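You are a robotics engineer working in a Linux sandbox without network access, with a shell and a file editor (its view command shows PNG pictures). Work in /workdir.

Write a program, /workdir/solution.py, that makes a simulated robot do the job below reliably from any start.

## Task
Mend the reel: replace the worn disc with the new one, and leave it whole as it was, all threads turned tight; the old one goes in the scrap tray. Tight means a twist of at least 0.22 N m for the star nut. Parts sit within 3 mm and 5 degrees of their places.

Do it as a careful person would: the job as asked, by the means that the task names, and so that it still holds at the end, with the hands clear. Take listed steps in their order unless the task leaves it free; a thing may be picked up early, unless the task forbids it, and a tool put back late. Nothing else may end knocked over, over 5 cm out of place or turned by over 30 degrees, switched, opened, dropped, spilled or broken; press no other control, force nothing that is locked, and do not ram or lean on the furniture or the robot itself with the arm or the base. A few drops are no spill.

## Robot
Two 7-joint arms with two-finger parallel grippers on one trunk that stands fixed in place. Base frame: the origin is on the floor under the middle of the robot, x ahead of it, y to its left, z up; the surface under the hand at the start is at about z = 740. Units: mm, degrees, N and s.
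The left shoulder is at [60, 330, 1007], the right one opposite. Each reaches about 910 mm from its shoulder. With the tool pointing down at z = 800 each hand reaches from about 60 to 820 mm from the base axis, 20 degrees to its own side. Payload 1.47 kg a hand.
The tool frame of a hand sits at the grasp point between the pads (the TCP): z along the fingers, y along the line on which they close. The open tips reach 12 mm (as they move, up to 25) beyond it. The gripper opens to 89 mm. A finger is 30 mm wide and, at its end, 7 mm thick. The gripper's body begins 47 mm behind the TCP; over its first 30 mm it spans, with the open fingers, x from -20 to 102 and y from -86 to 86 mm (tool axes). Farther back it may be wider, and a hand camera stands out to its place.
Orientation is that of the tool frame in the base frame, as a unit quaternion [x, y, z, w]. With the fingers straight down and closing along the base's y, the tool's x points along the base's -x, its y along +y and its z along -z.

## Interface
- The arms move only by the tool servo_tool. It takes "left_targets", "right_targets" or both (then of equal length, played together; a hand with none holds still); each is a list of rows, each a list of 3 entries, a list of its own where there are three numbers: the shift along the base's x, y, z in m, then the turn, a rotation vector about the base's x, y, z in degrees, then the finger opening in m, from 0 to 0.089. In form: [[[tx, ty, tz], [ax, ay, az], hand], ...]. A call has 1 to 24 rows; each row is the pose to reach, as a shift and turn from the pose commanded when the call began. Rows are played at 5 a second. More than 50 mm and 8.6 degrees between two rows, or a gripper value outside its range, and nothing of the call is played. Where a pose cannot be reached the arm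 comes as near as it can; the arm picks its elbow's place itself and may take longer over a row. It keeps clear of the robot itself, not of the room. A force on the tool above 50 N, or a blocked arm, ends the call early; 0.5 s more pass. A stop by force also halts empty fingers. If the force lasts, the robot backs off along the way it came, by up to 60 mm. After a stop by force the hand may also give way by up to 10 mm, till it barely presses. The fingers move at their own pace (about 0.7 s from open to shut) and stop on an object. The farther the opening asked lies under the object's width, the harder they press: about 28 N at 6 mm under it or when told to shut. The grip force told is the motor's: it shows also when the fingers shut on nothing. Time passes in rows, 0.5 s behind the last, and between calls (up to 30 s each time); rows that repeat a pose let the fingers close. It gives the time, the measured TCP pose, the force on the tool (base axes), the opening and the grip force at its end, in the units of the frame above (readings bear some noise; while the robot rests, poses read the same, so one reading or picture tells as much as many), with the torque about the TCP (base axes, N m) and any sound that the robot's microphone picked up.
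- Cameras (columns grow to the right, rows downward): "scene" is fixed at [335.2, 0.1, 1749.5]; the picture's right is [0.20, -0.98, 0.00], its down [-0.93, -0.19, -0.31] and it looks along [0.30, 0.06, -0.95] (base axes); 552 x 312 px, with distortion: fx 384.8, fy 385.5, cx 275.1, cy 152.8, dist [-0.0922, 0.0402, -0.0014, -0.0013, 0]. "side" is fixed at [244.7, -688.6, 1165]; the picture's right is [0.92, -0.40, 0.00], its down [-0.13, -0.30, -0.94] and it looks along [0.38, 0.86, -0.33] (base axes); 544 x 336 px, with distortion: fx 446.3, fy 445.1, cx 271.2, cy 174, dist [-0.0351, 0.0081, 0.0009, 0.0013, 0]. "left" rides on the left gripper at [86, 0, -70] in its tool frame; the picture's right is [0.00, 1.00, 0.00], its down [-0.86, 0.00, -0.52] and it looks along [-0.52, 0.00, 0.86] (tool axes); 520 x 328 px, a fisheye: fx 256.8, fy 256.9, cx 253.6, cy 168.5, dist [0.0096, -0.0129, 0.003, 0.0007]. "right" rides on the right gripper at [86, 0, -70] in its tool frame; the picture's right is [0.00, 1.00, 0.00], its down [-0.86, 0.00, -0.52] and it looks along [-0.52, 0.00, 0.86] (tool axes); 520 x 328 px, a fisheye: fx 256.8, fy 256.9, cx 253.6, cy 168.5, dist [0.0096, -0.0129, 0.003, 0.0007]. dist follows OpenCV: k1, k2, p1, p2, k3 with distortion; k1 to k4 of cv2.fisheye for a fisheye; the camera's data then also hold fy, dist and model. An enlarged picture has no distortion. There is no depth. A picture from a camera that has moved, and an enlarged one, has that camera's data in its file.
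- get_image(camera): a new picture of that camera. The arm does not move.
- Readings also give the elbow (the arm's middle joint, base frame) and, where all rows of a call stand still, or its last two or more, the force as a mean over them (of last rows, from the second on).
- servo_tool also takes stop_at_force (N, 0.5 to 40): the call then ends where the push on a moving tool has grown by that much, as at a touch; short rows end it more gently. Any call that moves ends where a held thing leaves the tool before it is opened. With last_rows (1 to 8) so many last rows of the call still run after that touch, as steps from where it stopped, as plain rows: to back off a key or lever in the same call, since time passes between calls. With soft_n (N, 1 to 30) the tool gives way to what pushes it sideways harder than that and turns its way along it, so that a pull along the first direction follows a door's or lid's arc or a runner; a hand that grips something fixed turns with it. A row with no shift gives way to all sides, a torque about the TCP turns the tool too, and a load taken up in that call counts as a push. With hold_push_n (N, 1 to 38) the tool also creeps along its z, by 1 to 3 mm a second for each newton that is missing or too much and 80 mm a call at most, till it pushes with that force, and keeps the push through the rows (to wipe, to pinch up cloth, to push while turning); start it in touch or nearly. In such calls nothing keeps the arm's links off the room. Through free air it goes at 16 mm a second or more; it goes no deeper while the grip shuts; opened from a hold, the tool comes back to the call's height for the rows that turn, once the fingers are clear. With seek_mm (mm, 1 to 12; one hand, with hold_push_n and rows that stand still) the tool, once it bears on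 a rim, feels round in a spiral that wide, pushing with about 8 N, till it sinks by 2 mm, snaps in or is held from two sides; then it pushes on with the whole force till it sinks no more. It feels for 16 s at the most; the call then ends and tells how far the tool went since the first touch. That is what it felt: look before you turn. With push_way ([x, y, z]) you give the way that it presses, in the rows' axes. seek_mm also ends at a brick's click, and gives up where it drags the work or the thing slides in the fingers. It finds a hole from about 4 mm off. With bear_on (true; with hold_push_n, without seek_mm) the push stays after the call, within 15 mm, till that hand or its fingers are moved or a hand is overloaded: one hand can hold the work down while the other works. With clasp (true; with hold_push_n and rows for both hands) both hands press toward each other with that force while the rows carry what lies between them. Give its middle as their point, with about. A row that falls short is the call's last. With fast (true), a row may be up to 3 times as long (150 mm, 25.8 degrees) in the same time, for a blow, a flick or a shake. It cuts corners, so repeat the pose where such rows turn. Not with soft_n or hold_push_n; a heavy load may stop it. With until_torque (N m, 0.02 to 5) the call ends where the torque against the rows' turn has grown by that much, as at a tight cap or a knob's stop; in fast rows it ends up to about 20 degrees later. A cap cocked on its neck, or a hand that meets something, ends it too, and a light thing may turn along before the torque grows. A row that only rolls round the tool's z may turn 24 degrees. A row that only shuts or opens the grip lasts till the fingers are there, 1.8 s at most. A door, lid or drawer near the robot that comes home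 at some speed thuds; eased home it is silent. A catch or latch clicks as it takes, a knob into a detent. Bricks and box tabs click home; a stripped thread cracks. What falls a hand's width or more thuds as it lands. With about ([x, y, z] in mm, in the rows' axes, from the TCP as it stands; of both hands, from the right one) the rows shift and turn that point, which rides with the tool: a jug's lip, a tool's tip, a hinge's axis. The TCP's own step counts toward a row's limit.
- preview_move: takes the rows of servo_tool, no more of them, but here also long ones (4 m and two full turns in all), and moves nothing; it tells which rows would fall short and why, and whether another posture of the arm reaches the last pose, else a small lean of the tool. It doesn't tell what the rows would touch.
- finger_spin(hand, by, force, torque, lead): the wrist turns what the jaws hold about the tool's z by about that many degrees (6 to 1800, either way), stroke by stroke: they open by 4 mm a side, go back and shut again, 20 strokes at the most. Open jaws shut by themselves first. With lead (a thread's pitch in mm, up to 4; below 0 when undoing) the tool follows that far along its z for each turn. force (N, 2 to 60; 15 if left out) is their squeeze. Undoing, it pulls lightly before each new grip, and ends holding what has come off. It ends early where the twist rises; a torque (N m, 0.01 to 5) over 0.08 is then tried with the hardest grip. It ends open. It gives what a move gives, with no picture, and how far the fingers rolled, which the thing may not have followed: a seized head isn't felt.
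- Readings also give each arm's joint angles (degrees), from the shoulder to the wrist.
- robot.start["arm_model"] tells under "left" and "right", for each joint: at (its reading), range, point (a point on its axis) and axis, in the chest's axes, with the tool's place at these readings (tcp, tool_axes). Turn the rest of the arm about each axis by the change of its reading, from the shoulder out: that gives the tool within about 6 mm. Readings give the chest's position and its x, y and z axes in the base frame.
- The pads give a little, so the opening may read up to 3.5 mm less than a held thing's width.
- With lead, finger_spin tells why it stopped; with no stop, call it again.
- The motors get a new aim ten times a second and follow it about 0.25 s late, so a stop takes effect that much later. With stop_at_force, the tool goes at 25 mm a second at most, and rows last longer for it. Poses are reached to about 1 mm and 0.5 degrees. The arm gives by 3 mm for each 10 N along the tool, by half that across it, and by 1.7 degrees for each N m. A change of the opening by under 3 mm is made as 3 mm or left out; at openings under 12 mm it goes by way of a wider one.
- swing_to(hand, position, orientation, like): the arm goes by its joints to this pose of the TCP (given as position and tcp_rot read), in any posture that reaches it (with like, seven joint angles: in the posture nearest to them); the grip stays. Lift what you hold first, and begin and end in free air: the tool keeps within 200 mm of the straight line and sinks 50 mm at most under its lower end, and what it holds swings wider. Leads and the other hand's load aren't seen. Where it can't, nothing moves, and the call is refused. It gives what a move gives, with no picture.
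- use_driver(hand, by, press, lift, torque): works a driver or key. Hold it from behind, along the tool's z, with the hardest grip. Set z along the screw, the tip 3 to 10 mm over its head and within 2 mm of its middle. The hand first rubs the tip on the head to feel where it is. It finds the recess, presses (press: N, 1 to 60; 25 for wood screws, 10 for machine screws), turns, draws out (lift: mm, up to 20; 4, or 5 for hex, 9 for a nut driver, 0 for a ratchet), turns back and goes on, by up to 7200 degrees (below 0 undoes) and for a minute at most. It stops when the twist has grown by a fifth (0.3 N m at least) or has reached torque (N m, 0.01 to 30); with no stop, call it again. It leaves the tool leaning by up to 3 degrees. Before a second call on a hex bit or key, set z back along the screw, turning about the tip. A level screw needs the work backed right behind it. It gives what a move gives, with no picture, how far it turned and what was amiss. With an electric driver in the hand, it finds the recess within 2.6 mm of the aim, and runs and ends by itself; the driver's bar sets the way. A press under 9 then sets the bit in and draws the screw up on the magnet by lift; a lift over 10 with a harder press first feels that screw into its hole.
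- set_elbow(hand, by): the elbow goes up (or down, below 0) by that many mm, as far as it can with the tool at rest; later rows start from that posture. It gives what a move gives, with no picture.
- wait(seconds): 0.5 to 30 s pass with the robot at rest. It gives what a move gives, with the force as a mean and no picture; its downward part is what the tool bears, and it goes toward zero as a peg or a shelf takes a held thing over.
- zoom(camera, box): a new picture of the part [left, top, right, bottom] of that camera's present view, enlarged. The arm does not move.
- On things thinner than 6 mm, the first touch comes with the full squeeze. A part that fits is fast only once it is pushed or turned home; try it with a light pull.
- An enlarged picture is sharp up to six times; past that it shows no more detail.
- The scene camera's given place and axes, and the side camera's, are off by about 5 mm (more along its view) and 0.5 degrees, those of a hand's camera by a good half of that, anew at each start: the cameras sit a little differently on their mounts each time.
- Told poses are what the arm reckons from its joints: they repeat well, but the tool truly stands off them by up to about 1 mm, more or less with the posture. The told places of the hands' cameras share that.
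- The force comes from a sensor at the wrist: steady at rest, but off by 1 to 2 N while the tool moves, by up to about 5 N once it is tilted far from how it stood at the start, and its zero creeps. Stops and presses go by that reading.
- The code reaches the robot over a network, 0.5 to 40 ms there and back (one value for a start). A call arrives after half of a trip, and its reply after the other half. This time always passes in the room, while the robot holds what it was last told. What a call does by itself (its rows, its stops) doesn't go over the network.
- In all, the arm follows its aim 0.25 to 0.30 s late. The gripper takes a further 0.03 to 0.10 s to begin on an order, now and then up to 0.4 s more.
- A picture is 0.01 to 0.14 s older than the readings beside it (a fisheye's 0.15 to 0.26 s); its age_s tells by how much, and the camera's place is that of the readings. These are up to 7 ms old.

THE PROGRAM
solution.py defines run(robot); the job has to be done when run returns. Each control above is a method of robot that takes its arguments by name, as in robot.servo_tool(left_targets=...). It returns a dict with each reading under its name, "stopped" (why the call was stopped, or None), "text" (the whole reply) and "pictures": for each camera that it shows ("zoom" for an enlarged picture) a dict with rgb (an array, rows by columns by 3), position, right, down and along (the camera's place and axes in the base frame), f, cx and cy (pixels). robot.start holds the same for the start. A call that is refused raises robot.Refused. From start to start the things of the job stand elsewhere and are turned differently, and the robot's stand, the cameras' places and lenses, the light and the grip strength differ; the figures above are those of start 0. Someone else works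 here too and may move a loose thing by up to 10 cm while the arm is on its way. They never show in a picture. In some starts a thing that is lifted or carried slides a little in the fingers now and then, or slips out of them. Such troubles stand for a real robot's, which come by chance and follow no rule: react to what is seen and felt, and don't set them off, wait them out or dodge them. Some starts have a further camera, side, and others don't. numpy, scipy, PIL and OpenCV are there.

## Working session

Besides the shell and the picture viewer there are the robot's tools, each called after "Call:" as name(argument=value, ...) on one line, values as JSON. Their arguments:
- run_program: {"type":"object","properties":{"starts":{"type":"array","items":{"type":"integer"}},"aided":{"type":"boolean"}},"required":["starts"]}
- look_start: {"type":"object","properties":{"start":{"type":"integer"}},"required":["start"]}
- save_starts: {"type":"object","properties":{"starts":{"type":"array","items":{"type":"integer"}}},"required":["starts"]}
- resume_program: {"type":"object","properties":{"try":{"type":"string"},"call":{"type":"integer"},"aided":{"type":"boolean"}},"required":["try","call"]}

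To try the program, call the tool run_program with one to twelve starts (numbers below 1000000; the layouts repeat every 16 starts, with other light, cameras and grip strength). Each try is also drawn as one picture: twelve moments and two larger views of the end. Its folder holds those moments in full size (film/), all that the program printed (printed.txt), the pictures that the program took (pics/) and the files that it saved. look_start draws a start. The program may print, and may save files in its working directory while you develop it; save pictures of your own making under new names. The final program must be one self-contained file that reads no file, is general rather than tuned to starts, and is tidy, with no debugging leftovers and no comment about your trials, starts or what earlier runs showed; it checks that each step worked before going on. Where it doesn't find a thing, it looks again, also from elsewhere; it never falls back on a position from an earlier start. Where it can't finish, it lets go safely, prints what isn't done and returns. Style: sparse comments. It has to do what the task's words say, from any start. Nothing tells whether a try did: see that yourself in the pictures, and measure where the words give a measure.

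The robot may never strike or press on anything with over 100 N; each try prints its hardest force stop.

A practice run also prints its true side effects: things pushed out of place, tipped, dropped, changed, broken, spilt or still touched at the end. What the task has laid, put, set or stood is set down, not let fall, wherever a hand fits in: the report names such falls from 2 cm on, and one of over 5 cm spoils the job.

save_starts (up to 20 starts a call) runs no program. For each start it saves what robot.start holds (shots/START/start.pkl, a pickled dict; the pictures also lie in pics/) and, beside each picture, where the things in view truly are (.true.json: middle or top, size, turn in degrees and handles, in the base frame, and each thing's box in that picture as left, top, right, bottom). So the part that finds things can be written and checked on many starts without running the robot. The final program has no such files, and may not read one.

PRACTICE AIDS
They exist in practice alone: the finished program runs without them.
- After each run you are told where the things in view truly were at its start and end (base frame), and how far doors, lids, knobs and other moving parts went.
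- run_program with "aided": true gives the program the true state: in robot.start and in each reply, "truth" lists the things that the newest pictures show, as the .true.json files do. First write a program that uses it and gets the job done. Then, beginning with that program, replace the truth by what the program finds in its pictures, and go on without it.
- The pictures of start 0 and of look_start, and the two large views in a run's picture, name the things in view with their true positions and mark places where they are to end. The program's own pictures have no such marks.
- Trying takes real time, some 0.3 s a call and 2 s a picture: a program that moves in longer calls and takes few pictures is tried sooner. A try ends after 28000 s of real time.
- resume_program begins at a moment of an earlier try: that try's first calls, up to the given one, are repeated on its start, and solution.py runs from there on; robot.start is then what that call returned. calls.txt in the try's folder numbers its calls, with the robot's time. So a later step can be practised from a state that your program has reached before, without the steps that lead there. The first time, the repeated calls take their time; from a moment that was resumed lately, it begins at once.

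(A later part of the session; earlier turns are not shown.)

View /workdir/m0.png

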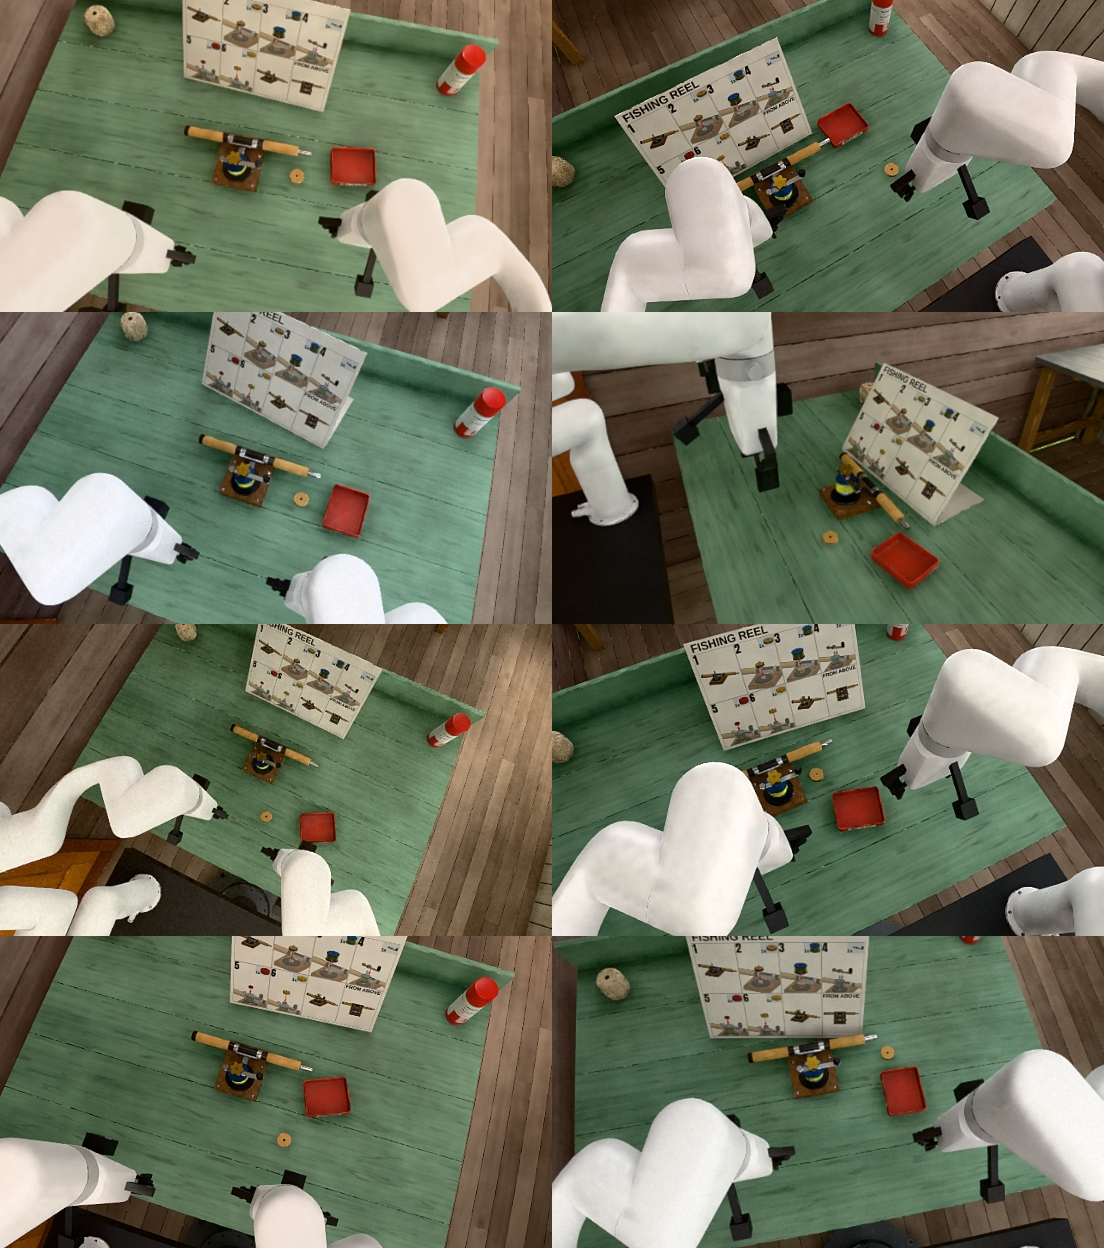

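View /workdir/m1.png

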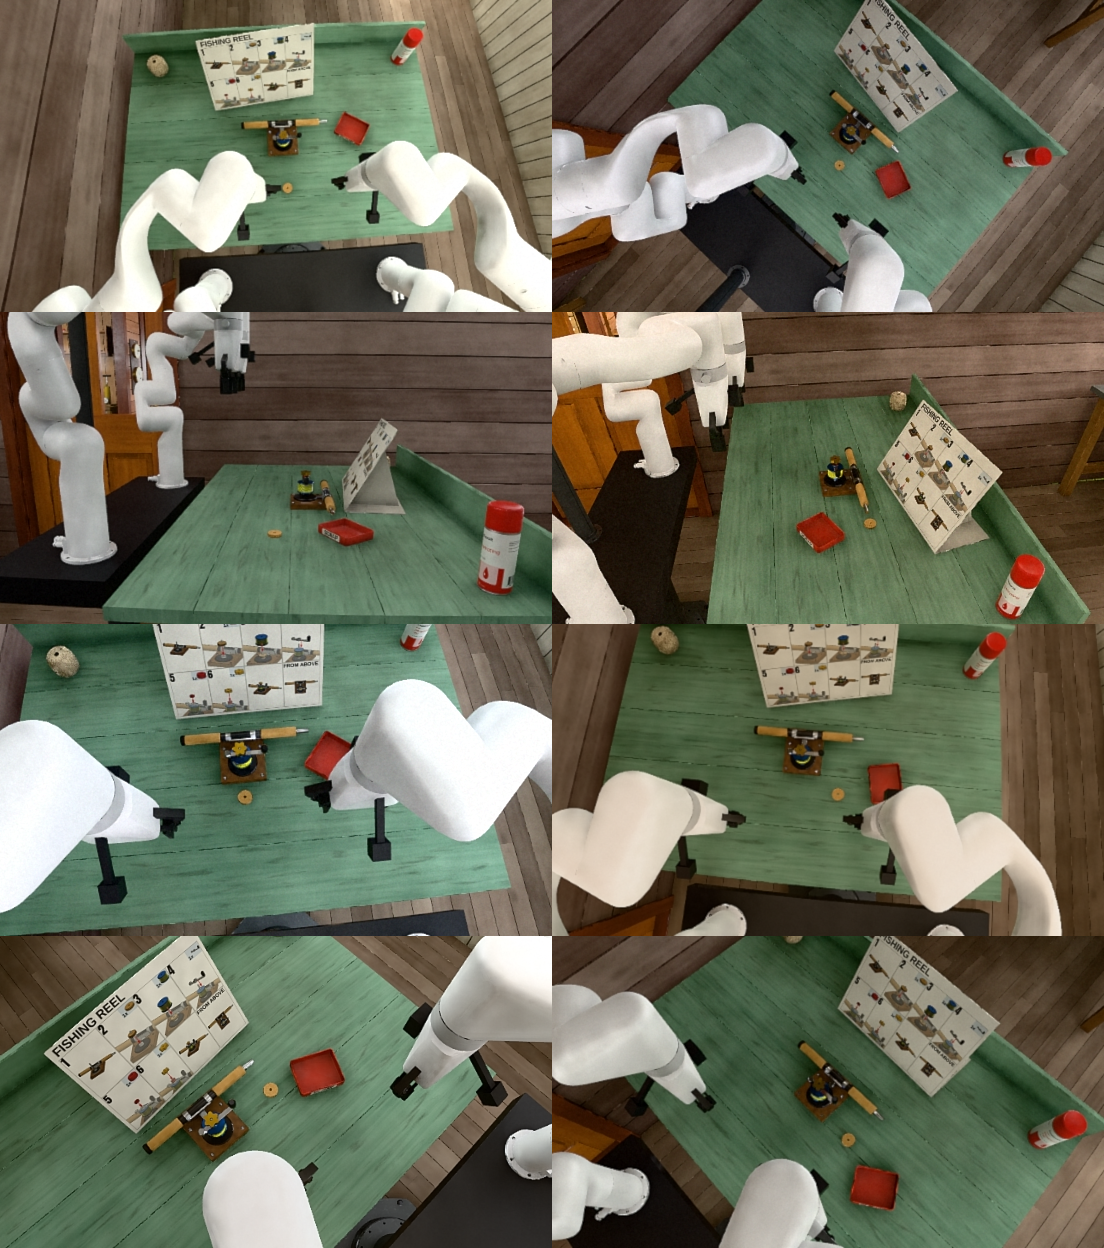

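```bash
mkdir -p /workdir/dev; cd /workdir; cat > dev/base.py <<'EOF'
import numpy as np, cv2
from scipy.spatial.transform import Rotation as Rot
DOWN = Rot.from_quat([0,1,0,0])
def ori(yaw=0, pitch=0):
    return Rot.from_euler('z',yaw,degrees=True)*Rot.from_euler('y',pitch,degrees=True)*DOWN
class Arm:
    def __init__(s, robot, name):
        s.r=robot; s.n=name; s.last=robot.start; s.grip=0.089
    @property
    def p(s): return np.array(s.last[s.n+'_position'],float)
    @property
    def R(s): return Rot.from_quat(s.last[s.n+'_tcp_rot'])
    def rows(s, rows, **kw):
        s.last=s.r.servo_tool(**{s.n+'_targets':rows}, **kw); return s.last
    def go(s,p=None,R=None,grip=None,step=40,astep=8,**kw):
        if grip is not None: s.grip=grip/1000
        d=np.zeros(3) if p is None else np.array(p,float)-s.p
        w=np.zeros(3) if R is None else (R*s.R.inv()).as_rotvec(degrees=True)
        n=int(max(1,np.ceil(np.linalg.norm(d)/step),np.ceil(np.linalg.norm(w)/astep)))
        done=0
        while done<n:
            k=min(24,n-done)
            s.rows([[list(d*i/n/1000),list(w*i/n),s.grip] for i in range(1,k+1)],**kw)
            done+=k
            if s.last['stopped']: print('stopped',s.last['stopped']); break
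        return s.last
def project(pic,P):
    P=np.atleast_2d(P)-pic['position']
    c=np.stack([P@pic['right'],P@pic['down'],P@pic['along']],1)
    f=pic['f']; fy=pic.get('fy',f); d=pic.get('dist')
    x=c[:,0]/c[:,2]; y=c[:,1]/c[:,2]
    if pic.get('model')=='fisheye':
        r=np.hypot(c[:,0],c[:,1])+1e-9; t=np.arctan2(r,c[:,2])
        td=t*(1+d[0]*t**2+d[1]*t**4+d[2]*t**6+d[3]*t**8)
        x=td*c[:,0]/r; y=td*c[:,1]/r
    elif d is not None and pic.get('model')=='radial':
        r2=x*x+y*y; k=1+d[0]*r2+d[1]*r2**2+d[4]*r2**3
        x,y=x*k+2*d[2]*x*y+d[3]*(r2+2*x*x), y*k+d[2]*(r2+2*y*y)+2*d[3]*x*y
    return np.stack([f*x+pic['cx'],fy*y+pic['cy']],1)
EOF
cat dev/base.py > solution.py; cat >> solution.py <<'EOF'
def zoom_at(robot,cam,P,half):
    pic=robot.get_image(camera=cam)['pictures'][cam]
    u,v=project(pic,P)[0]
    r=robot.zoom(camera=cam,box=[int(u-half*1.5),int(v-half),int(u+half*1.5),int(v+half)])
    print(r['text'], {k:(v if k!='rgb' else v.shape) for k,v in r['pictures']['zoom'].items()})
def run(robot):
    L=Arm(robot,'left'); R=Arm(robot,'right')
    r=L.go([620,150,1020],ori(0,-20)); print(r['text'], r.keys(), r.get('pictures',{}).keys())
    pic=robot.get_image(camera='left')['pictures']['left']
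    for box in ([100,130,260,250],[240,130,400,250],[100,208,260,328],[240,208,400,328]):
        robot.zoom(camera='left',box=box)
    L.go([590,150,930],ori(0,0))
    zoom_at(robot,'left',[590,150,820],70)
    L.go([520,150,860],ori(0,-40))
    zoom_at(robot,'left',[590,150,810],70)
    L.go([500,200,1000],ori(0,0))
    R.go([590,50,880],ori(90,-30))
    zoom_at(robot,'right',[590,150,810],70)
EOF
```

```text
(no output)
```

Call:
run_program(starts=[0], aided=true)

```text
start 0: the program ran to its end; ended at 11 s after 16 calls; force stops 0; side effects: none; picture: runs/002_start0/film.png
truly, at the start (base frame, mm): new disc middle [604.0, -8.0, 744.0], turned 118.0 degrees; reel spool middle [590.0, 150.0, 802.0], turned -90.0 degrees; reel crank middle [590.0, 136.0, 835.0], turned -90.0 degrees; spring collar middle [590.0, 150.0, 836.0], turned -90.0 degrees; star nut middle [590.0, 150.0, 847.0], turned -90.0 degrees; worn disc middle [590.0, 150.0, 780.0], turned -90.0 degrees; scrap tray top [658.0, -152.0, 744.0], turned -81.0 degrees; scrap tray middle [658.0, -152.0, 752.0], turned -81.0 degrees
truly, at the end (base frame, mm): new disc middle [604.0, -8.0, 744.0], turned 118.0 degrees; reel spool middle [590.0, 150.0, 802.0], turned -90.0 degrees; reel crank middle [590.0, 136.0, 835.0], turned -90.0 degrees; spring collar middle [590.0, 150.0, 836.0], turned -90.0 degrees; star nut middle [590.0, 150.0, 847.0], turned -90.0 degrees; worn disc middle [590.0, 150.0, 780.0], turned -90.0 degrees; scrap tray top [658.0, -152.0, 744.0], turned -81.0 degrees; scrap tray middle [658.0, -152.0, 752.0], turned -81.0 degrees; leaflet middle [914.0, 153.0, 873.0], turned -94.0 degrees
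clock: 2.9
left_position: [620.0, 149.7, 1020.9]
left_tcp_rot: [0.0, 0.985, 0.0, 0.174]
left_ft_force: [-0.2, -0.3, -0.6]
left_moment: [0.05, -0.06, 0.0]
left_width: 88.9
left_finger_force: 0.0
left_joint angles: [60.0, 10.1, -43.0, 105.3, 0.8, 48.2, -161.8]
left_elbow: [135.8, 270.0, 1288.9]
right_position: [440.8, -141.2, 1035.6]
right_tcp_rot: [0.0, 1.0, 0.0, 0.0]
right_ft_force: [-0.3, 0.2, -0.2]
right_moment: [-0.03, -0.04, 0.0]
right_width: 88.9
right_finger_force: 0.0
right_joint angles: [84.3, -17.6, -50.9, 116.4, -14.0, 75.3, -141.7]
right_elbow: [94.9, -390.9, 1296.0]
left joints allow a turn about the tool's z of: [10.0, -360.0]
chest position: [0.1, 0.1, 1006.8]
chest axes: [[1.0, 0.0, 0.0], [0.0, 1.0, 0.0], [0.0, 0.0, 1.0]] dict_keys(['stopped', 'text', 'clock', 'left_position', 'left_tcp_rot', 'left_ft_force', 'left_moment', 'left_width', 'left_finger_force', 'left_joint angles', 'left_elbow', 'right_position', 'right_tcp_rot', 'right_ft_force', 'right_moment', 'right_width', 'right_finger_force', 'right_joint angles', 'right_elbow', "left joints allow a turn about the tool's z of", 'chest position', 'chest axes', 'truth', 'pictures']) dict_keys([])
2.22 times; it has an f, cx and cy of its own {'position': array([ 503.7,  150.6, 1000.6]), 'right': array([ 1.0e-04,  1.0e+00, -2.5e-03]), 'down': array([0.8554, 0.0012, 0.5179]), 'along': array([ 0.5179, -0.0021, -0.8554]), 'f': 571.2, 'cx': 261.5, 'cy': 325.1, 'age_s': 0.219, 'rgb': (520, 520, 3)}
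2.24 times; it has an f, cx and cy of its own {'position': array([407.7, 150.7, 857.6]), 'right': array([ 6.0e-04,  1.0e+00, -2.5e-03]), 'down': array([0.3248, 0.0021, 0.9458]), 'along': array([ 0.9458, -0.0014, -0.3248]), 'f': 575.3, 'cx': 264.3, 'cy': 212.1, 'age_s': 0.227, 'rgb': (520, 520, 3)}
2.20 times; it has an f, cx and cy of its own {'position': array([515.5, -97.1, 947.6]), 'right': array([-0.9241,  0.3741,  0.0783]), 'down': array([0.277 , 0.5145, 0.8116]), 'along': array([ 0.2633,  0.7716, -0.5791]), 'f': 565.8, 'cx': 230.7, 'cy': 178.6, 'age_s': 0.236, 'rgb': (520, 520, 3)}
```

```bash
cd /workdir; ls -R runs/002_start0; cat runs/002_start0/calls.txt; cat > dev/mont.py <<'EOF'
import sys, numpy as np
from PIL import Image, ImageDraw
def mont(files,out,cols=2,scale=1.0,label=True):
    ims=[Image.open(f).convert('RGB') for f in files]
    ims=[i.resize((int(i.width*scale),int(i.height*scale)),Image.LANCZOS) for i in ims]
    W=max(i.width for i in ims);H=max(i.height for i in ims)
    M=Image.new('RGB',(W*cols,H*((len(ims)+cols-1)//cols)))
    for k,i in enumerate(ims):
        M.paste(i,((k%cols)*W,(k//cols)*H))
        if label: ImageDraw.Draw(M).text(((k%cols)*W+2,(k//cols)*H+2),'/'.join(files[k].split('/')[-3::2]),fill=(255,255,0))
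    M.save(out)
if __name__=='__main__':
    mont(sys.argv[4:],sys.argv[1],int(sys.argv[2]),float(sys.argv[3]))
EOF
python3 dev/mont.py v.png 3 1 $(ls runs/002_start0/pics/*zoom*.png)
```

```text
runs/002_start0:
calls.txt
film
film.png
pics
printed.txt
solution.py

runs/002_start0/film:
00_0s.png
01_0s.png
02_5s.png
03_5s.png
04_5s.png
05_5s.png
06_11s.png
07_11s.png
08_11s.png
09_11s.png
10_11s.png
11_11s.png

runs/002_start0/pics:
000_left.json
000_left.png
000_right.json
000_right.png
000_scene.json
000_scene.png
000_side.json
000_side.png
002_left.json
002_left.png
003_zoom.json
003_zoom.png
004_zoom.json
004_zoom.png
005_zoom.json
005_zoom.png
006_zoom.json
006_zoom.png
009_left.json
009_left.png
010_zoom.json
010_zoom.png
012_left.json
012_left.png
013_zoom.json
013_zoom.png
017_right.json
017_right.png
018_zoom.json
018_zoom.png
1 2.9 s servo_tool
2 3.0 s get_image
3 3.0 s zoom
4 3.0 s zoom
5 3.0 s zoom
6 3.1 s zoom
7 5.0 s servo_tool
8 5.0 s get_image
9 5.1 s zoom
10 6.8 s servo_tool
11 6.8 s get_image
12 6.9 s zoom
13 8.6 s servo_tool
14 11.3 s servo_tool
15 11.3 s get_image
16 11.3 s zoom
```

View /workdir/v.png

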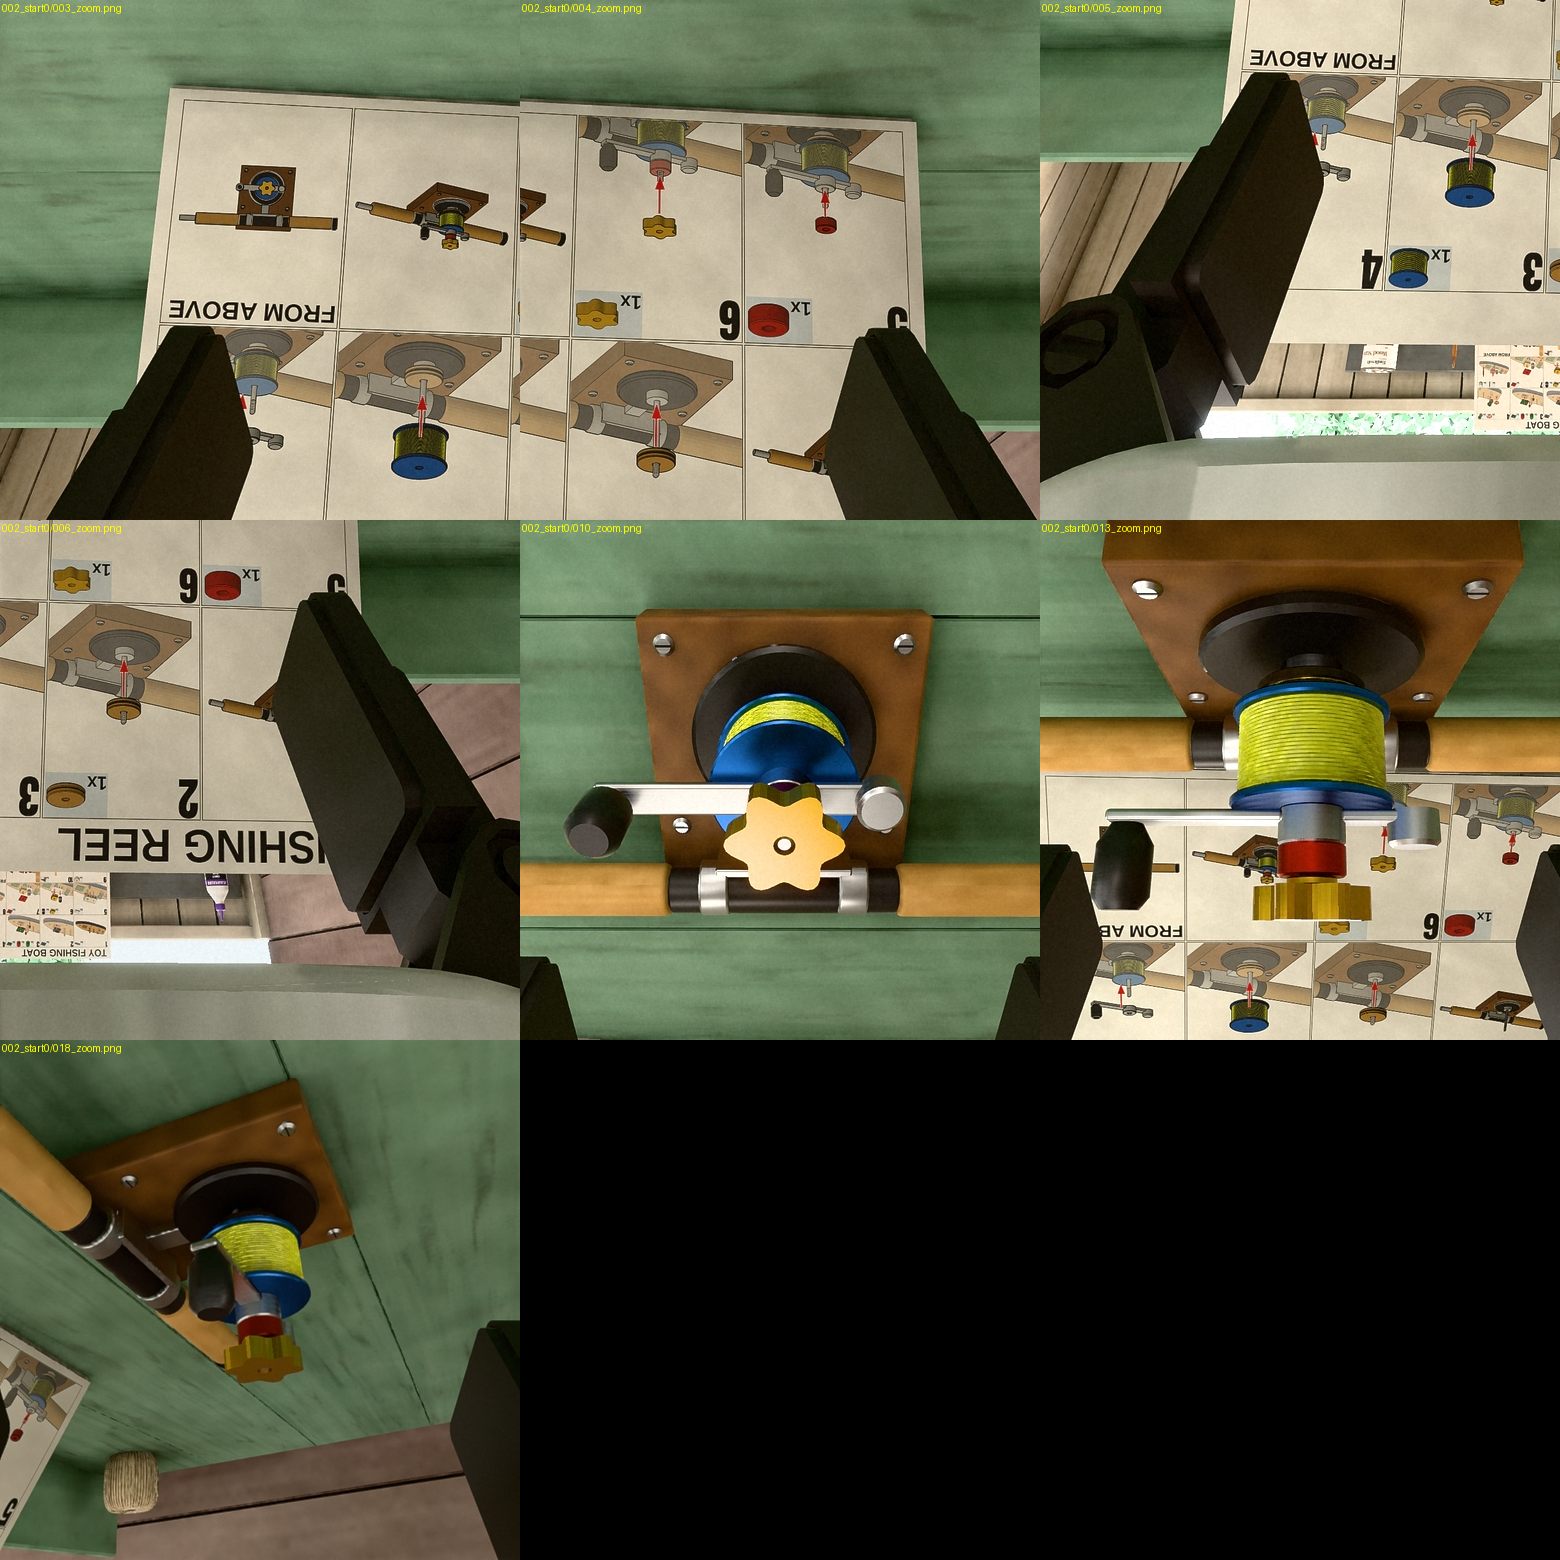

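```bash
cd /workdir; cat >> dev/base.py <<'EOF'
def tip(w): return 12+np.sqrt(55**2-(w/2-9.03)**2)-42.04
def show(tag,r,n='left'):
    keys=[n+k for k in ('_position','_tcp_rot','_ft_force','_moment','_width','_finger_force')]
    std={'stopped','text','clock','chest position','chest axes','truth','pictures'}
    ex={k:v for k,v in r.items() if k not in std and not k.startswith('left_') and not k.startswith('right_')}
    print(tag,r.get('clock'),*[r.get(k) for k in keys],'j7',r[n+'_joint angles'][6],r['stopped'] or '',ex or '')
def zoom_at(robot,cam,P,half):
    pic=robot.get_image(camera=cam)['pictures'][cam]
    u,v=project(pic,P)[0]
    r=robot.zoom(camera=cam,box=[int(u-half),int(v-half),int(u+half),int(v+half)])
    return r
def truth(r,*names):
    for t in r.get('truth',[]):
        if not names or t['name'] in names: print('   ',t['name'],t.get('centre'),t.get('yaw'),t.get('tilt'))
EOF
cat dev/base.py > solution.py; cat >> solution.py <<'EOF'
def run(robot):
    L=Arm(robot,'left'); R=Arm(robot,'right')
    L.go([480,300,800],ori(90,0))
    for w in (89,60,38,22):
        L.go([480,300,740+tip(w)+6],ori(90),grip=w); L.go()
        r=L.go(L.p-[0,0,12],step=1,stop_at_force=3); show(f'touch {w} {tip(w):.1f}',r)
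        show('rest',robot.wait(seconds=0.5))
        L.go(L.p+[0,0,20])
    L.go([480,300,920],grip=55)
    L.go([590,150,920],ori(90)); L.go([590,150,920],ori(90))
    zoom_at(robot,'left',[590,150,850],45)
    L.go([590,150,843+tip(33)],ori(90),grip=50); show('at',L.go([590,150,843+tip(33)],ori(90)))
    show('grip',L.go(grip=28)); show('grip',L.go())
    zoom_at(robot,'left',[590,150,850],60)
    for i in range(6):
        r=robot.finger_spin(hand='left',by=-360,force=20,lead=-1.0); L.last=r
        print(r['text'] if i==0 else '')
        show('spin',r)
        truth(zoom_at(robot,'left',[590,150,850],60),'star nut','reel crank','spring collar')
        if r['left_finger_force']>5: break
EOF
```

```text
(no output)
```

Call:
run_program(starts=[0], aided=true)

```text
start 0: the program ran to its end; ended at 224 s after 50 calls; force stops 0; side effects: none; picture: runs/003_start0/film.png
truly, at the start (base frame, mm): new disc middle [604.0, -8.0, 744.0], turned 118.0 degrees; reel spool middle [590.0, 150.0, 802.0], turned -90.0 degrees; reel crank middle [590.0, 136.0, 835.0], turned -90.0 degrees; spring collar middle [590.0, 150.0, 836.0], turned -90.0 degrees; star nut middle [590.0, 150.0, 847.0], turned -90.0 degrees; worn disc middle [590.0, 150.0, 780.0], turned -90.0 degrees; scrap tray top [658.0, -152.0, 744.0], turned -81.0 degrees; scrap tray middle [658.0, -152.0, 752.0], turned -81.0 degrees
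truly, at the end (base frame, mm): new disc middle [604.0, -8.0, 744.0], turned 118.0 degrees; reel spool middle [590.0, 150.0, 802.0], turned -90.0 degrees; reel crank middle [590.0, 136.0, 835.0], turned -90.0 degrees; spring collar middle [590.0, 150.0, 836.0], turned -90.0 degrees; star nut middle [590.0, 150.0, 853.0], turned -90.0 degrees; worn disc middle [590.0, 150.0, 780.0], turned -90.0 degrees; scrap tray top [658.0, -152.0, 744.0], turned -81.0 degrees; leaflet middle [914.0, 153.0, 873.0], turned -94.0 degrees; scrap tray middle [658.0, -152.0, 752.0], turned -81.0 degrees
, -0.001, 0.0]
left_ft_force: [0.0, -0.2, -0.3]
left_mean force: [0.0, -0.14, -0.41]
left_moment: [0.03, 0.0, -0.02]
left_width: 48.8
left_finger_force: 0.1
left_joint angles: [59.4, 31.9, -48.0, 102.3, 27.6, 58.4, 90.6]
left_elbow: [187.9, 191.2, 1237.0]
right_position: [440.9, -141.3, 1035.6]
right_tcp_rot: [0.0, 1.0, 0.0, 0.0]
right_ft_force: [-0.5, 0.1, 0.0]
right_mean force: [-0.46, 0.13, -0.13]
right_moment: [-0.01, -0.08, 0.0]
right_width: 88.9
right_finger_force: 0.1
right_joint angles: [84.2, -17.6, -50.8, 116.4, -14.0, 75.3, -141.7]
right_elbow: [94.9, -390.9, 1296.0]
chest position: [0.1, 0.1, 1006.8]
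chest axes: [[1.0, 0.0, 0.0], [0.0, 1.0, 0.0], [0.0, 0.0, 1.0]]
fingers rolled: -360.0
strokes: 3
spin 58.2 [590.1, 150.0, 868.5] [0.707, 0.707, -0.001, 0.0] [0.0, -0.2, -0.3] [0.03, 0.0, -0.02] 48.8 0.1 j7 90.6  {'fingers rolled': -360.0, 'strokes': 3}
    reel crank [590.0, 136.0, 835.0] -90.0 0
    spring collar [590.0, 150.0, 836.0] -90.0 0
    star nut [590.0, 150.0, 848.0] -90.0 0

spin 91.2 [590.3, 149.9, 870.0] [0.707, 0.707, -0.003, 0.002] [-0.3, -0.4, -0.4] [0.06, -0.04, -0.02] 48.8 0.1 j7 97.0  {'fingers rolled': -360.0, 'strokes': 3}
    reel crank [590.0, 136.0, 835.0] -90.0 0
    spring collar [590.0, 150.0, 836.0] -90.0 0
    star nut [590.0, 150.0, 849.0] -90.0 0

spin 124.5 [589.8, 150.4, 870.7] [0.708, 0.706, 0.001, 0.008] [-0.3, -0.5, -0.3] [0.08, -0.05, -0.01] 48.8 0.1 j7 100.6  {'fingers rolled': -360.0, 'strokes': 3}
    reel crank [590.0, 136.0, 835.0] -90.0 0
    spring collar [590.0, 150.0, 836.0] -90.0 0
    star nut [590.0, 150.0, 850.0] -91.0 0

spin 157.6 [589.8, 149.4, 871.8] [0.708, 0.706, 0.007, 0.009] [-0.3, -0.4, -0.3] [0.06, -0.05, -0.01] 48.8 0.0 j7 101.5  {'fingers rolled': -360.0, 'strokes': 3}
    reel crank [590.0, 136.0, 835.0] -90.0 0
    spring collar [590.0, 150.0, 836.0] -90.0 0
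    star nut [590.0, 150.0, 851.0] -90.0 0

spin 190.3 [589.3, 150.6, 872.3] [0.706, 0.708, 0.012, 0.011] [-0.1, -0.7, -0.3] [0.12, -0.02, -0.02] 48.8 0.0 j7 101.8  {'fingers rolled': -360.0, 'strokes': 3}
    reel crank [590.0, 136.0, 835.0] -90.0 0
    spring collar [590.0, 150.0, 836.0] -90.0 0
    star nut [590.0, 150.0, 852.0] -90.0 0

spin 223.5 [589.4, 149.5, 873.0] [0.705, 0.709, 0.017, 0.007] [0.0, -0.4, 0.2] [0.08, -0.01, 0.0] 48.8 0.0 j7 102.6  {'fingers rolled': -360.0, 'strokes': 3}
    reel crank [590.0, 136.0, 835.0] -90.0 0
    spring collar [590.0, 150.0, 836.0] -90.0 0
    star nut [590.0, 150.0, 853.0] -90.0 0
```

```bash
cd /workdir; head -22 runs/003_start0/printed.txt; python3 dev/mont.py v.png 4 0.7 $(ls runs/003_start0/pics/*zoom*.png)
```

```text
stopped stopped in row 8 (left hand): the force on the tool changed by as much as was asked; the commanded pose now lies on the row's line, as far along as the tool got
touch 89 12.0 7.5 [479.9, 299.7, 752.6] [-0.707, 0.708, 0.0, 0.0] [-0.1, -0.1, -0.2] [0.02, -0.03, -0.01] 88.9 0.1 j7 -103.0 stopped in row 8 (left hand): the force on the tool changed by as much as was asked; the commanded pose now lies on the row's line, as far along as the tool got {"left joints allow a turn about the tool's z of": [80.0, -310.0], 'stopped in row 8 (left hand)': "the force on the tool changed by as much as was asked; the commanded pose now lies on the row's line, as far along as the tool got"}
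rest 8.5 [479.9, 299.7, 752.6] [-0.707, 0.708, 0.0, 0.0] [-0.2, -0.3, -0.1] [0.06, -0.02, -0.01] 88.9 0.0 j7 -103.0  
stopped stopped in row 8 (left hand): the force on the tool changed by as much as was asked; the commanded pose now lies on the row's line, as far along as the tool got
touch 60 20.8 13.1 [479.9, 300.7, 761.3] [-0.707, 0.708, 0.0, 0.0] [-0.3, -0.3, -0.2] [0.05, -0.03, -0.01] 60.1 0.1 j7 -101.5 stopped in row 8 (left hand): the force on the tool changed by as much as was asked; the commanded pose now lies on the row's line, as far along as the tool got {"left joints allow a turn about the tool's z of": [80.0, -310.0], 'stopped in row 8 (left hand)': "the force on the tool changed by as much as was asked; the commanded pose now lies on the row's line, as far along as the tool got"}
rest 14.1 [479.9, 300.6, 761.3] [-0.707, 0.708, 0.0, 0.0] [-0.2, -0.3, -0.3] [0.06, -0.02, -0.01] 60.1 0.1 j7 -101.5  
stopped stopped in row 8 (left hand): the force on the tool changed by as much as was asked; the commanded pose now lies on the row's line, as far along as the tool got
touch 38 24.0 18.5 [480.3, 299.8, 764.5] [-0.707, 0.708, 0.0, 0.0] [0.1, -0.4, 0.0] [0.07, 0.02, -0.01] 37.8 0.0 j7 -100.7 stopped in row 8 (left hand): the force on the tool changed by as much as was asked; the commanded pose now lies on the row's line, as far along as the tool got {"left joints allow a turn about the tool's z of": [80.0, -310.0], 'stopped in row 8 (left hand)': "the force on the tool changed by as much as was asked; the commanded pose now lies on the row's line, as far along as the tool got"}
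rest 19.5 [480.4, 299.7, 764.5] [-0.707, 0.708, 0.0, 0.0] [0.3, -0.4, -0.1] [0.05, 0.04, -0.01] 37.8 0.0 j7 -100.7  
stopped stopped in row 7 (left hand): the force on the tool changed by as much as was asked; the commanded pose now lies on the row's line, as far along as the tool got
touch 22 24.9 24.5 [479.8, 300.9, 765.4] [-0.707, 0.708, 0.0, 0.0] [0.3, -0.6, 0.0] [0.09, 0.04, 0.0] 21.8 0.1 j7 -100.4 stopped in row 7 (left hand): the force on the tool changed by as much as was asked; the commanded pose now lies on the row's line, as far along as the tool got {"left joints allow a turn about the tool's z of": [80.0, -310.0], 'stopped in row 7 (left hand)': "the force on the tool changed by as much as was asked; the commanded pose now lies on the row's line, as far along as the tool got"}
rest 25.6 [479.8, 300.8, 765.4] [-0.707, 0.708, 0.0, 0.0] [0.2, -0.5, -0.1] [0.09, 0.03, -0.01] 21.8 0.1 j7 -100.4  
at 31.9 [589.9, 150.2, 867.3] [0.71, -0.705, 0.002, 0.0] [0.1, -0.3, -0.5] [0.05, 0.02, 0.0] 49.9 0.1 j7 -82.0  {"left joints allow a turn about the tool's z of": [100.0, -280.0]}
grip 33.5 [589.8, 150.5, 867.4] [0.709, -0.705, 0.002, -0.001] [2.6, -0.5, -0.3] [0.03, 0.01, -0.03] 32.8 16.7 j7 -82.0  {"left joints allow a turn about the tool's z of": [100.0, -280.0]}
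grip 34.2 [589.8, 150.5, 867.4] [0.709, -0.705, 0.002, -0.001] [2.8, -0.6, -0.1] [0.03, 0.0, -0.03] 32.8 17.0 j7 -82.0  {"left joints allow a turn about the tool's z of": [100.0, -280.0]}
clock: 58.2
left_position: [590.1, 150.0, 868.5]
left_tcp_rot: [0.707, 0.707, -0.001, 0.0]
left_ft_force: [0.0, -0.2, -0.3]
left_mean force: [0.0, -0.14, -0.41]
left_moment: [0.03, 0.0, -0.02]
left_width: 48.8
```

View /workdir/v.png

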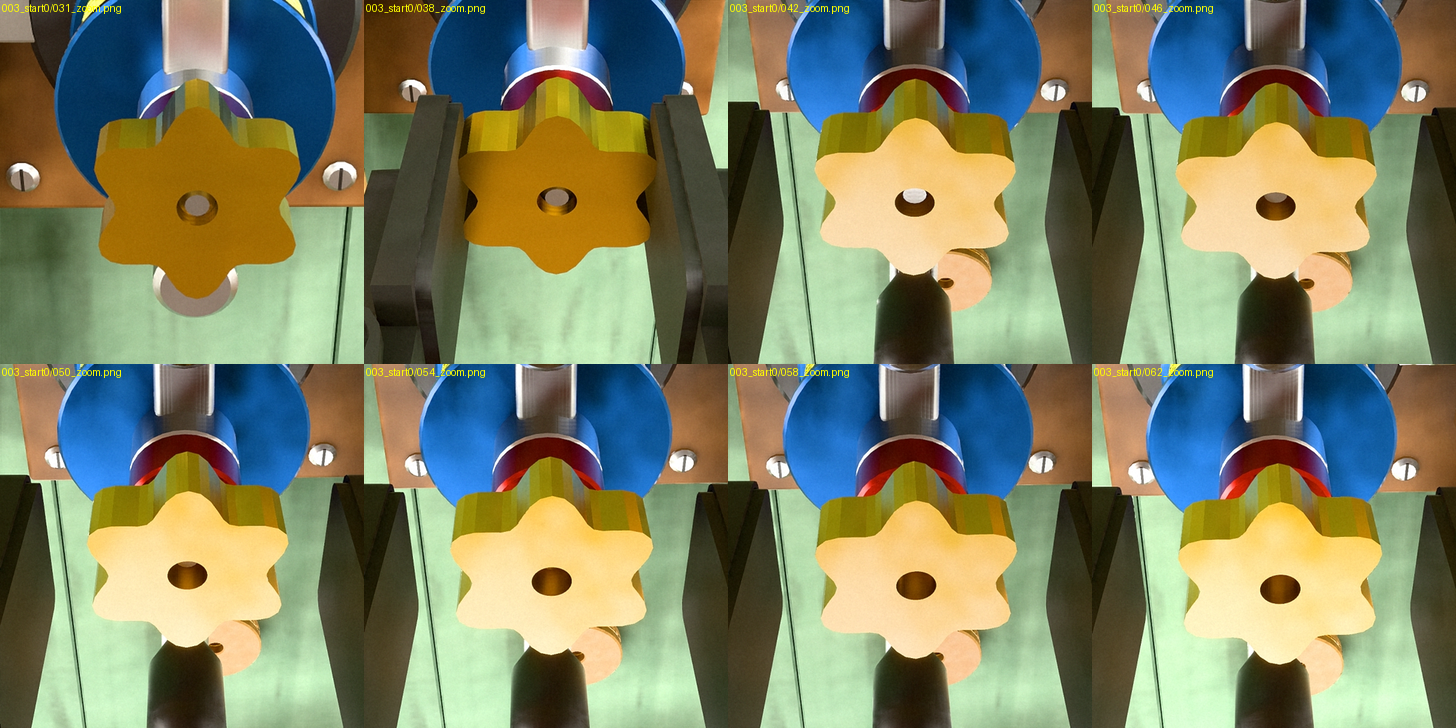

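```bash
cd /workdir; tail -4 runs/003_start0/calls.txt; python3 - <<'EOF'
s=open('dev/base.py').read()
s=s.replace("""    print(tag,r.get('clock'),*[r.get(k) for k in keys],'j7',r[n+'_joint angles'][6],r['stopped'] or '',ex or '')""",
"""    ex={k[:25]:v for k,v in ex.items() if 'joints allow' not in k and not k.startswith('stopped')}
    print(tag,r.get('clock'),*[r.get(k) for k in keys],'j7',r[n+'_joint angles'][6],(r['stopped'] or '')[:150],ex or '')""")
s=s.replace("print('stopped',s.last['stopped']); break","break")
open('dev/base.py','w').write(s)
EOF
cat dev/base.py > solution.py; cat >> solution.py <<'EOF'
def run(robot):
    L=Arm(robot,'left'); R=Arm(robot,'right'); L.grip=0.049
    for i in range(8):
        for k in range(3): show('centre',L.go([590,150,L.p[2]],ori(270)))
        r=robot.finger_spin(hand='left',by=-360,force=20,lead=-1.0); L.last=r
        show('spin',r)
        truth(zoom_at(robot,'left',[590,150,850],60),'star nut')
        if r['left_finger_force']>5: break
    print(r['text'])
    L.grip=0.027
    L.go(L.p+[0,0,30])
    truth(zoom_at(robot,'left',[590,150,850],60),'star nut')
EOF
```

```text
47 190.4 s zoom
48 223.5 s finger_spin
49 223.5 s get_image
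50 223.5 s zoom
```

Call:
resume_program(try="runs/003_start0", call=48, aided=true)

```text
start 0: the program ran to its end; ended at 245 s after 9 calls; force stops 0; side effects: fr star is still touched; picture: runs/004_start0/film.png
truly, at the start (base frame, mm): new disc middle [604.0, -8.0, 744.0], turned 118.0 degrees; reel spool middle [590.0, 150.0, 802.0], turned -90.0 degrees; reel crank middle [590.0, 136.0, 835.0], turned -90.0 degrees; spring collar middle [590.0, 150.0, 836.0], turned -90.0 degrees; star nut middle [590.0, 150.0, 847.0], turned -90.0 degrees; worn disc middle [590.0, 150.0, 780.0], turned -90.0 degrees; scrap tray top [658.0, -152.0, 744.0], turned -81.0 degrees; scrap tray middle [658.0, -152.0, 752.0], turned -81.0 degrees
truly, at the end (base frame, mm): new disc middle [604.0, -8.0, 744.0], turned 118.0 degrees; reel spool middle [590.0, 150.0, 802.0], turned -90.0 degrees; reel crank middle [590.0, 136.0, 835.0], turned -90.0 degrees; spring collar middle [590.0, 150.0, 836.0], turned -90.0 degrees; star nut middle [590.0, 150.0, 889.0], turned 170.0 degrees; worn disc middle [590.0, 150.0, 780.0], turned -90.0 degrees; scrap tray top [658.0, -152.0, 744.0], turned -81.0 degrees; leaflet middle [914.0, 153.0, 873.0], turned -94.0 degrees; scrap tray middle [658.0, -152.0, 752.0], turned -81.0 degrees
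centre 224.3 [590.2, 149.5, 872.9] [0.708, 0.706, 0.0, 0.0] [0.0, 0.0, -0.1] [0.02, -0.02, -0.01] 48.8 0.0 j7 100.6  
centre 225.1 [589.7, 151.0, 872.9] [0.705, 0.71, 0.0, 0.0] [0.1, -0.5, -0.5] [0.08, 0.0, -0.02] 48.8 0.0 j7 101.0  
centre 225.8 [590.0, 149.8, 873.1] [0.708, 0.707, 0.0, 0.0] [-0.3, -0.3, 0.1] [0.05, -0.04, -0.02] 48.8 0.0 j7 100.6  
spin 243.9 [590.1, 150.1, 879.0] [0.09, 0.996, -0.003, 0.001] [0.1, 0.1, -0.2] [0.0, 0.03, -0.02] 32.8 27.9 j7 175.5 it has come off its thread and is still held {'fingers rolled': -260.0, 'strokes': 2}
    star nut [590.0, 150.0, 859.0] 170.0 0
clock: 243.9
left_position: [590.1, 150.1, 879.0]
left_tcp_rot: [0.09, 0.996, -0.003, 0.001]
left_ft_force: [0.1, 0.1, -0.2]
left_moment: [0.0, 0.03, -0.02]
left_width: 32.8
left_finger_force: 27.9
left_joint angles: [51.1, 26.7, -37.5, 102.6, 19.3, 57.0, 175.5]
left_elbow: [190.9, 219.0, 1250.1]
right_position: [440.9, -141.3, 1035.6]
right_tcp_rot: [0.0, 1.0, 0.0, 0.0]
right_ft_force: [0.1, 1.0, -0.6]
right_moment: [-0.14, 0.01, -0.01]
right_width: 88.9
right_finger_force: 0.0
right_joint angles: [84.0, -17.5, -50.7, 116.4, -13.9, 75.3, -141.8]
right_elbow: [93.9, -390.0, 1296.0]
chest position: [0.1, 0.1, 1006.8]
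chest axes: [[1.0, 0.0, 0.0], [0.0, 1.0, 0.0], [0.0, 0.0, 1.0]]
fingers rolled: -260.0
strokes: 2
stopped: it has come off its thread and is still held
    star nut [590.0, 150.0, 889.0] 170.0 0
```

```bash
cd /workdir; cat dev/base.py > solution.py; cat >> solution.py <<'EOF'
def T(r,name):
    return [t for t in r['truth'] if t['name']==name and 'centre' in t][0]
def run(robot):
    L=Arm(robot,'left'); R=Arm(robot,'right')
    cmd=L.p.copy()
    def mv(p):
        nonlocal cmd
        d=np.array(p,float)-cmd; n=int(max(1,np.ceil(np.linalg.norm(d)/40)))
        L.rows([[list(d*i/n/1000),[0,0,0],0.06] for i in range(1,n+1)]); cmd=cmd+d
        print(np.round(cmd,1),np.round(L.p-cmd,1),np.round((L.R*ori(90).inv()).as_rotvec(degrees=True),2),L.last['left_joint angles'])
    c=np.array(T(robot.start,'star nut')['centre'])
    L.rows([[[0,0,0],[0,0,15*i],0.06] for i in range(1,7)])
    b=np.array([c[0],c[1],930])
    mv(b); mv(b); mv(b)
    for d in ([0,.2,0],[0,.4,0],[0,.6,0],[0,.8,0],[0,1.2,0],[0,2,0],[0,1.5,0],[0,1,0],[0,.5,0],[0,0,0],[0,-.5,0],[0,-1,0],[0,0,0],[.3,0,0],[.6,0,0],[1,0,0],[.5,0,0],[0,0,0],[-.5,0,0],[0,0,0],[0,0,-5],[0,0,-10],[0,0,-20],[0,0,-30],[0,0,-20],[0,0,0],[0,0,-30],[0,0,0]):
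        mv(b+d)
EOF
```

```text
(no output)
```

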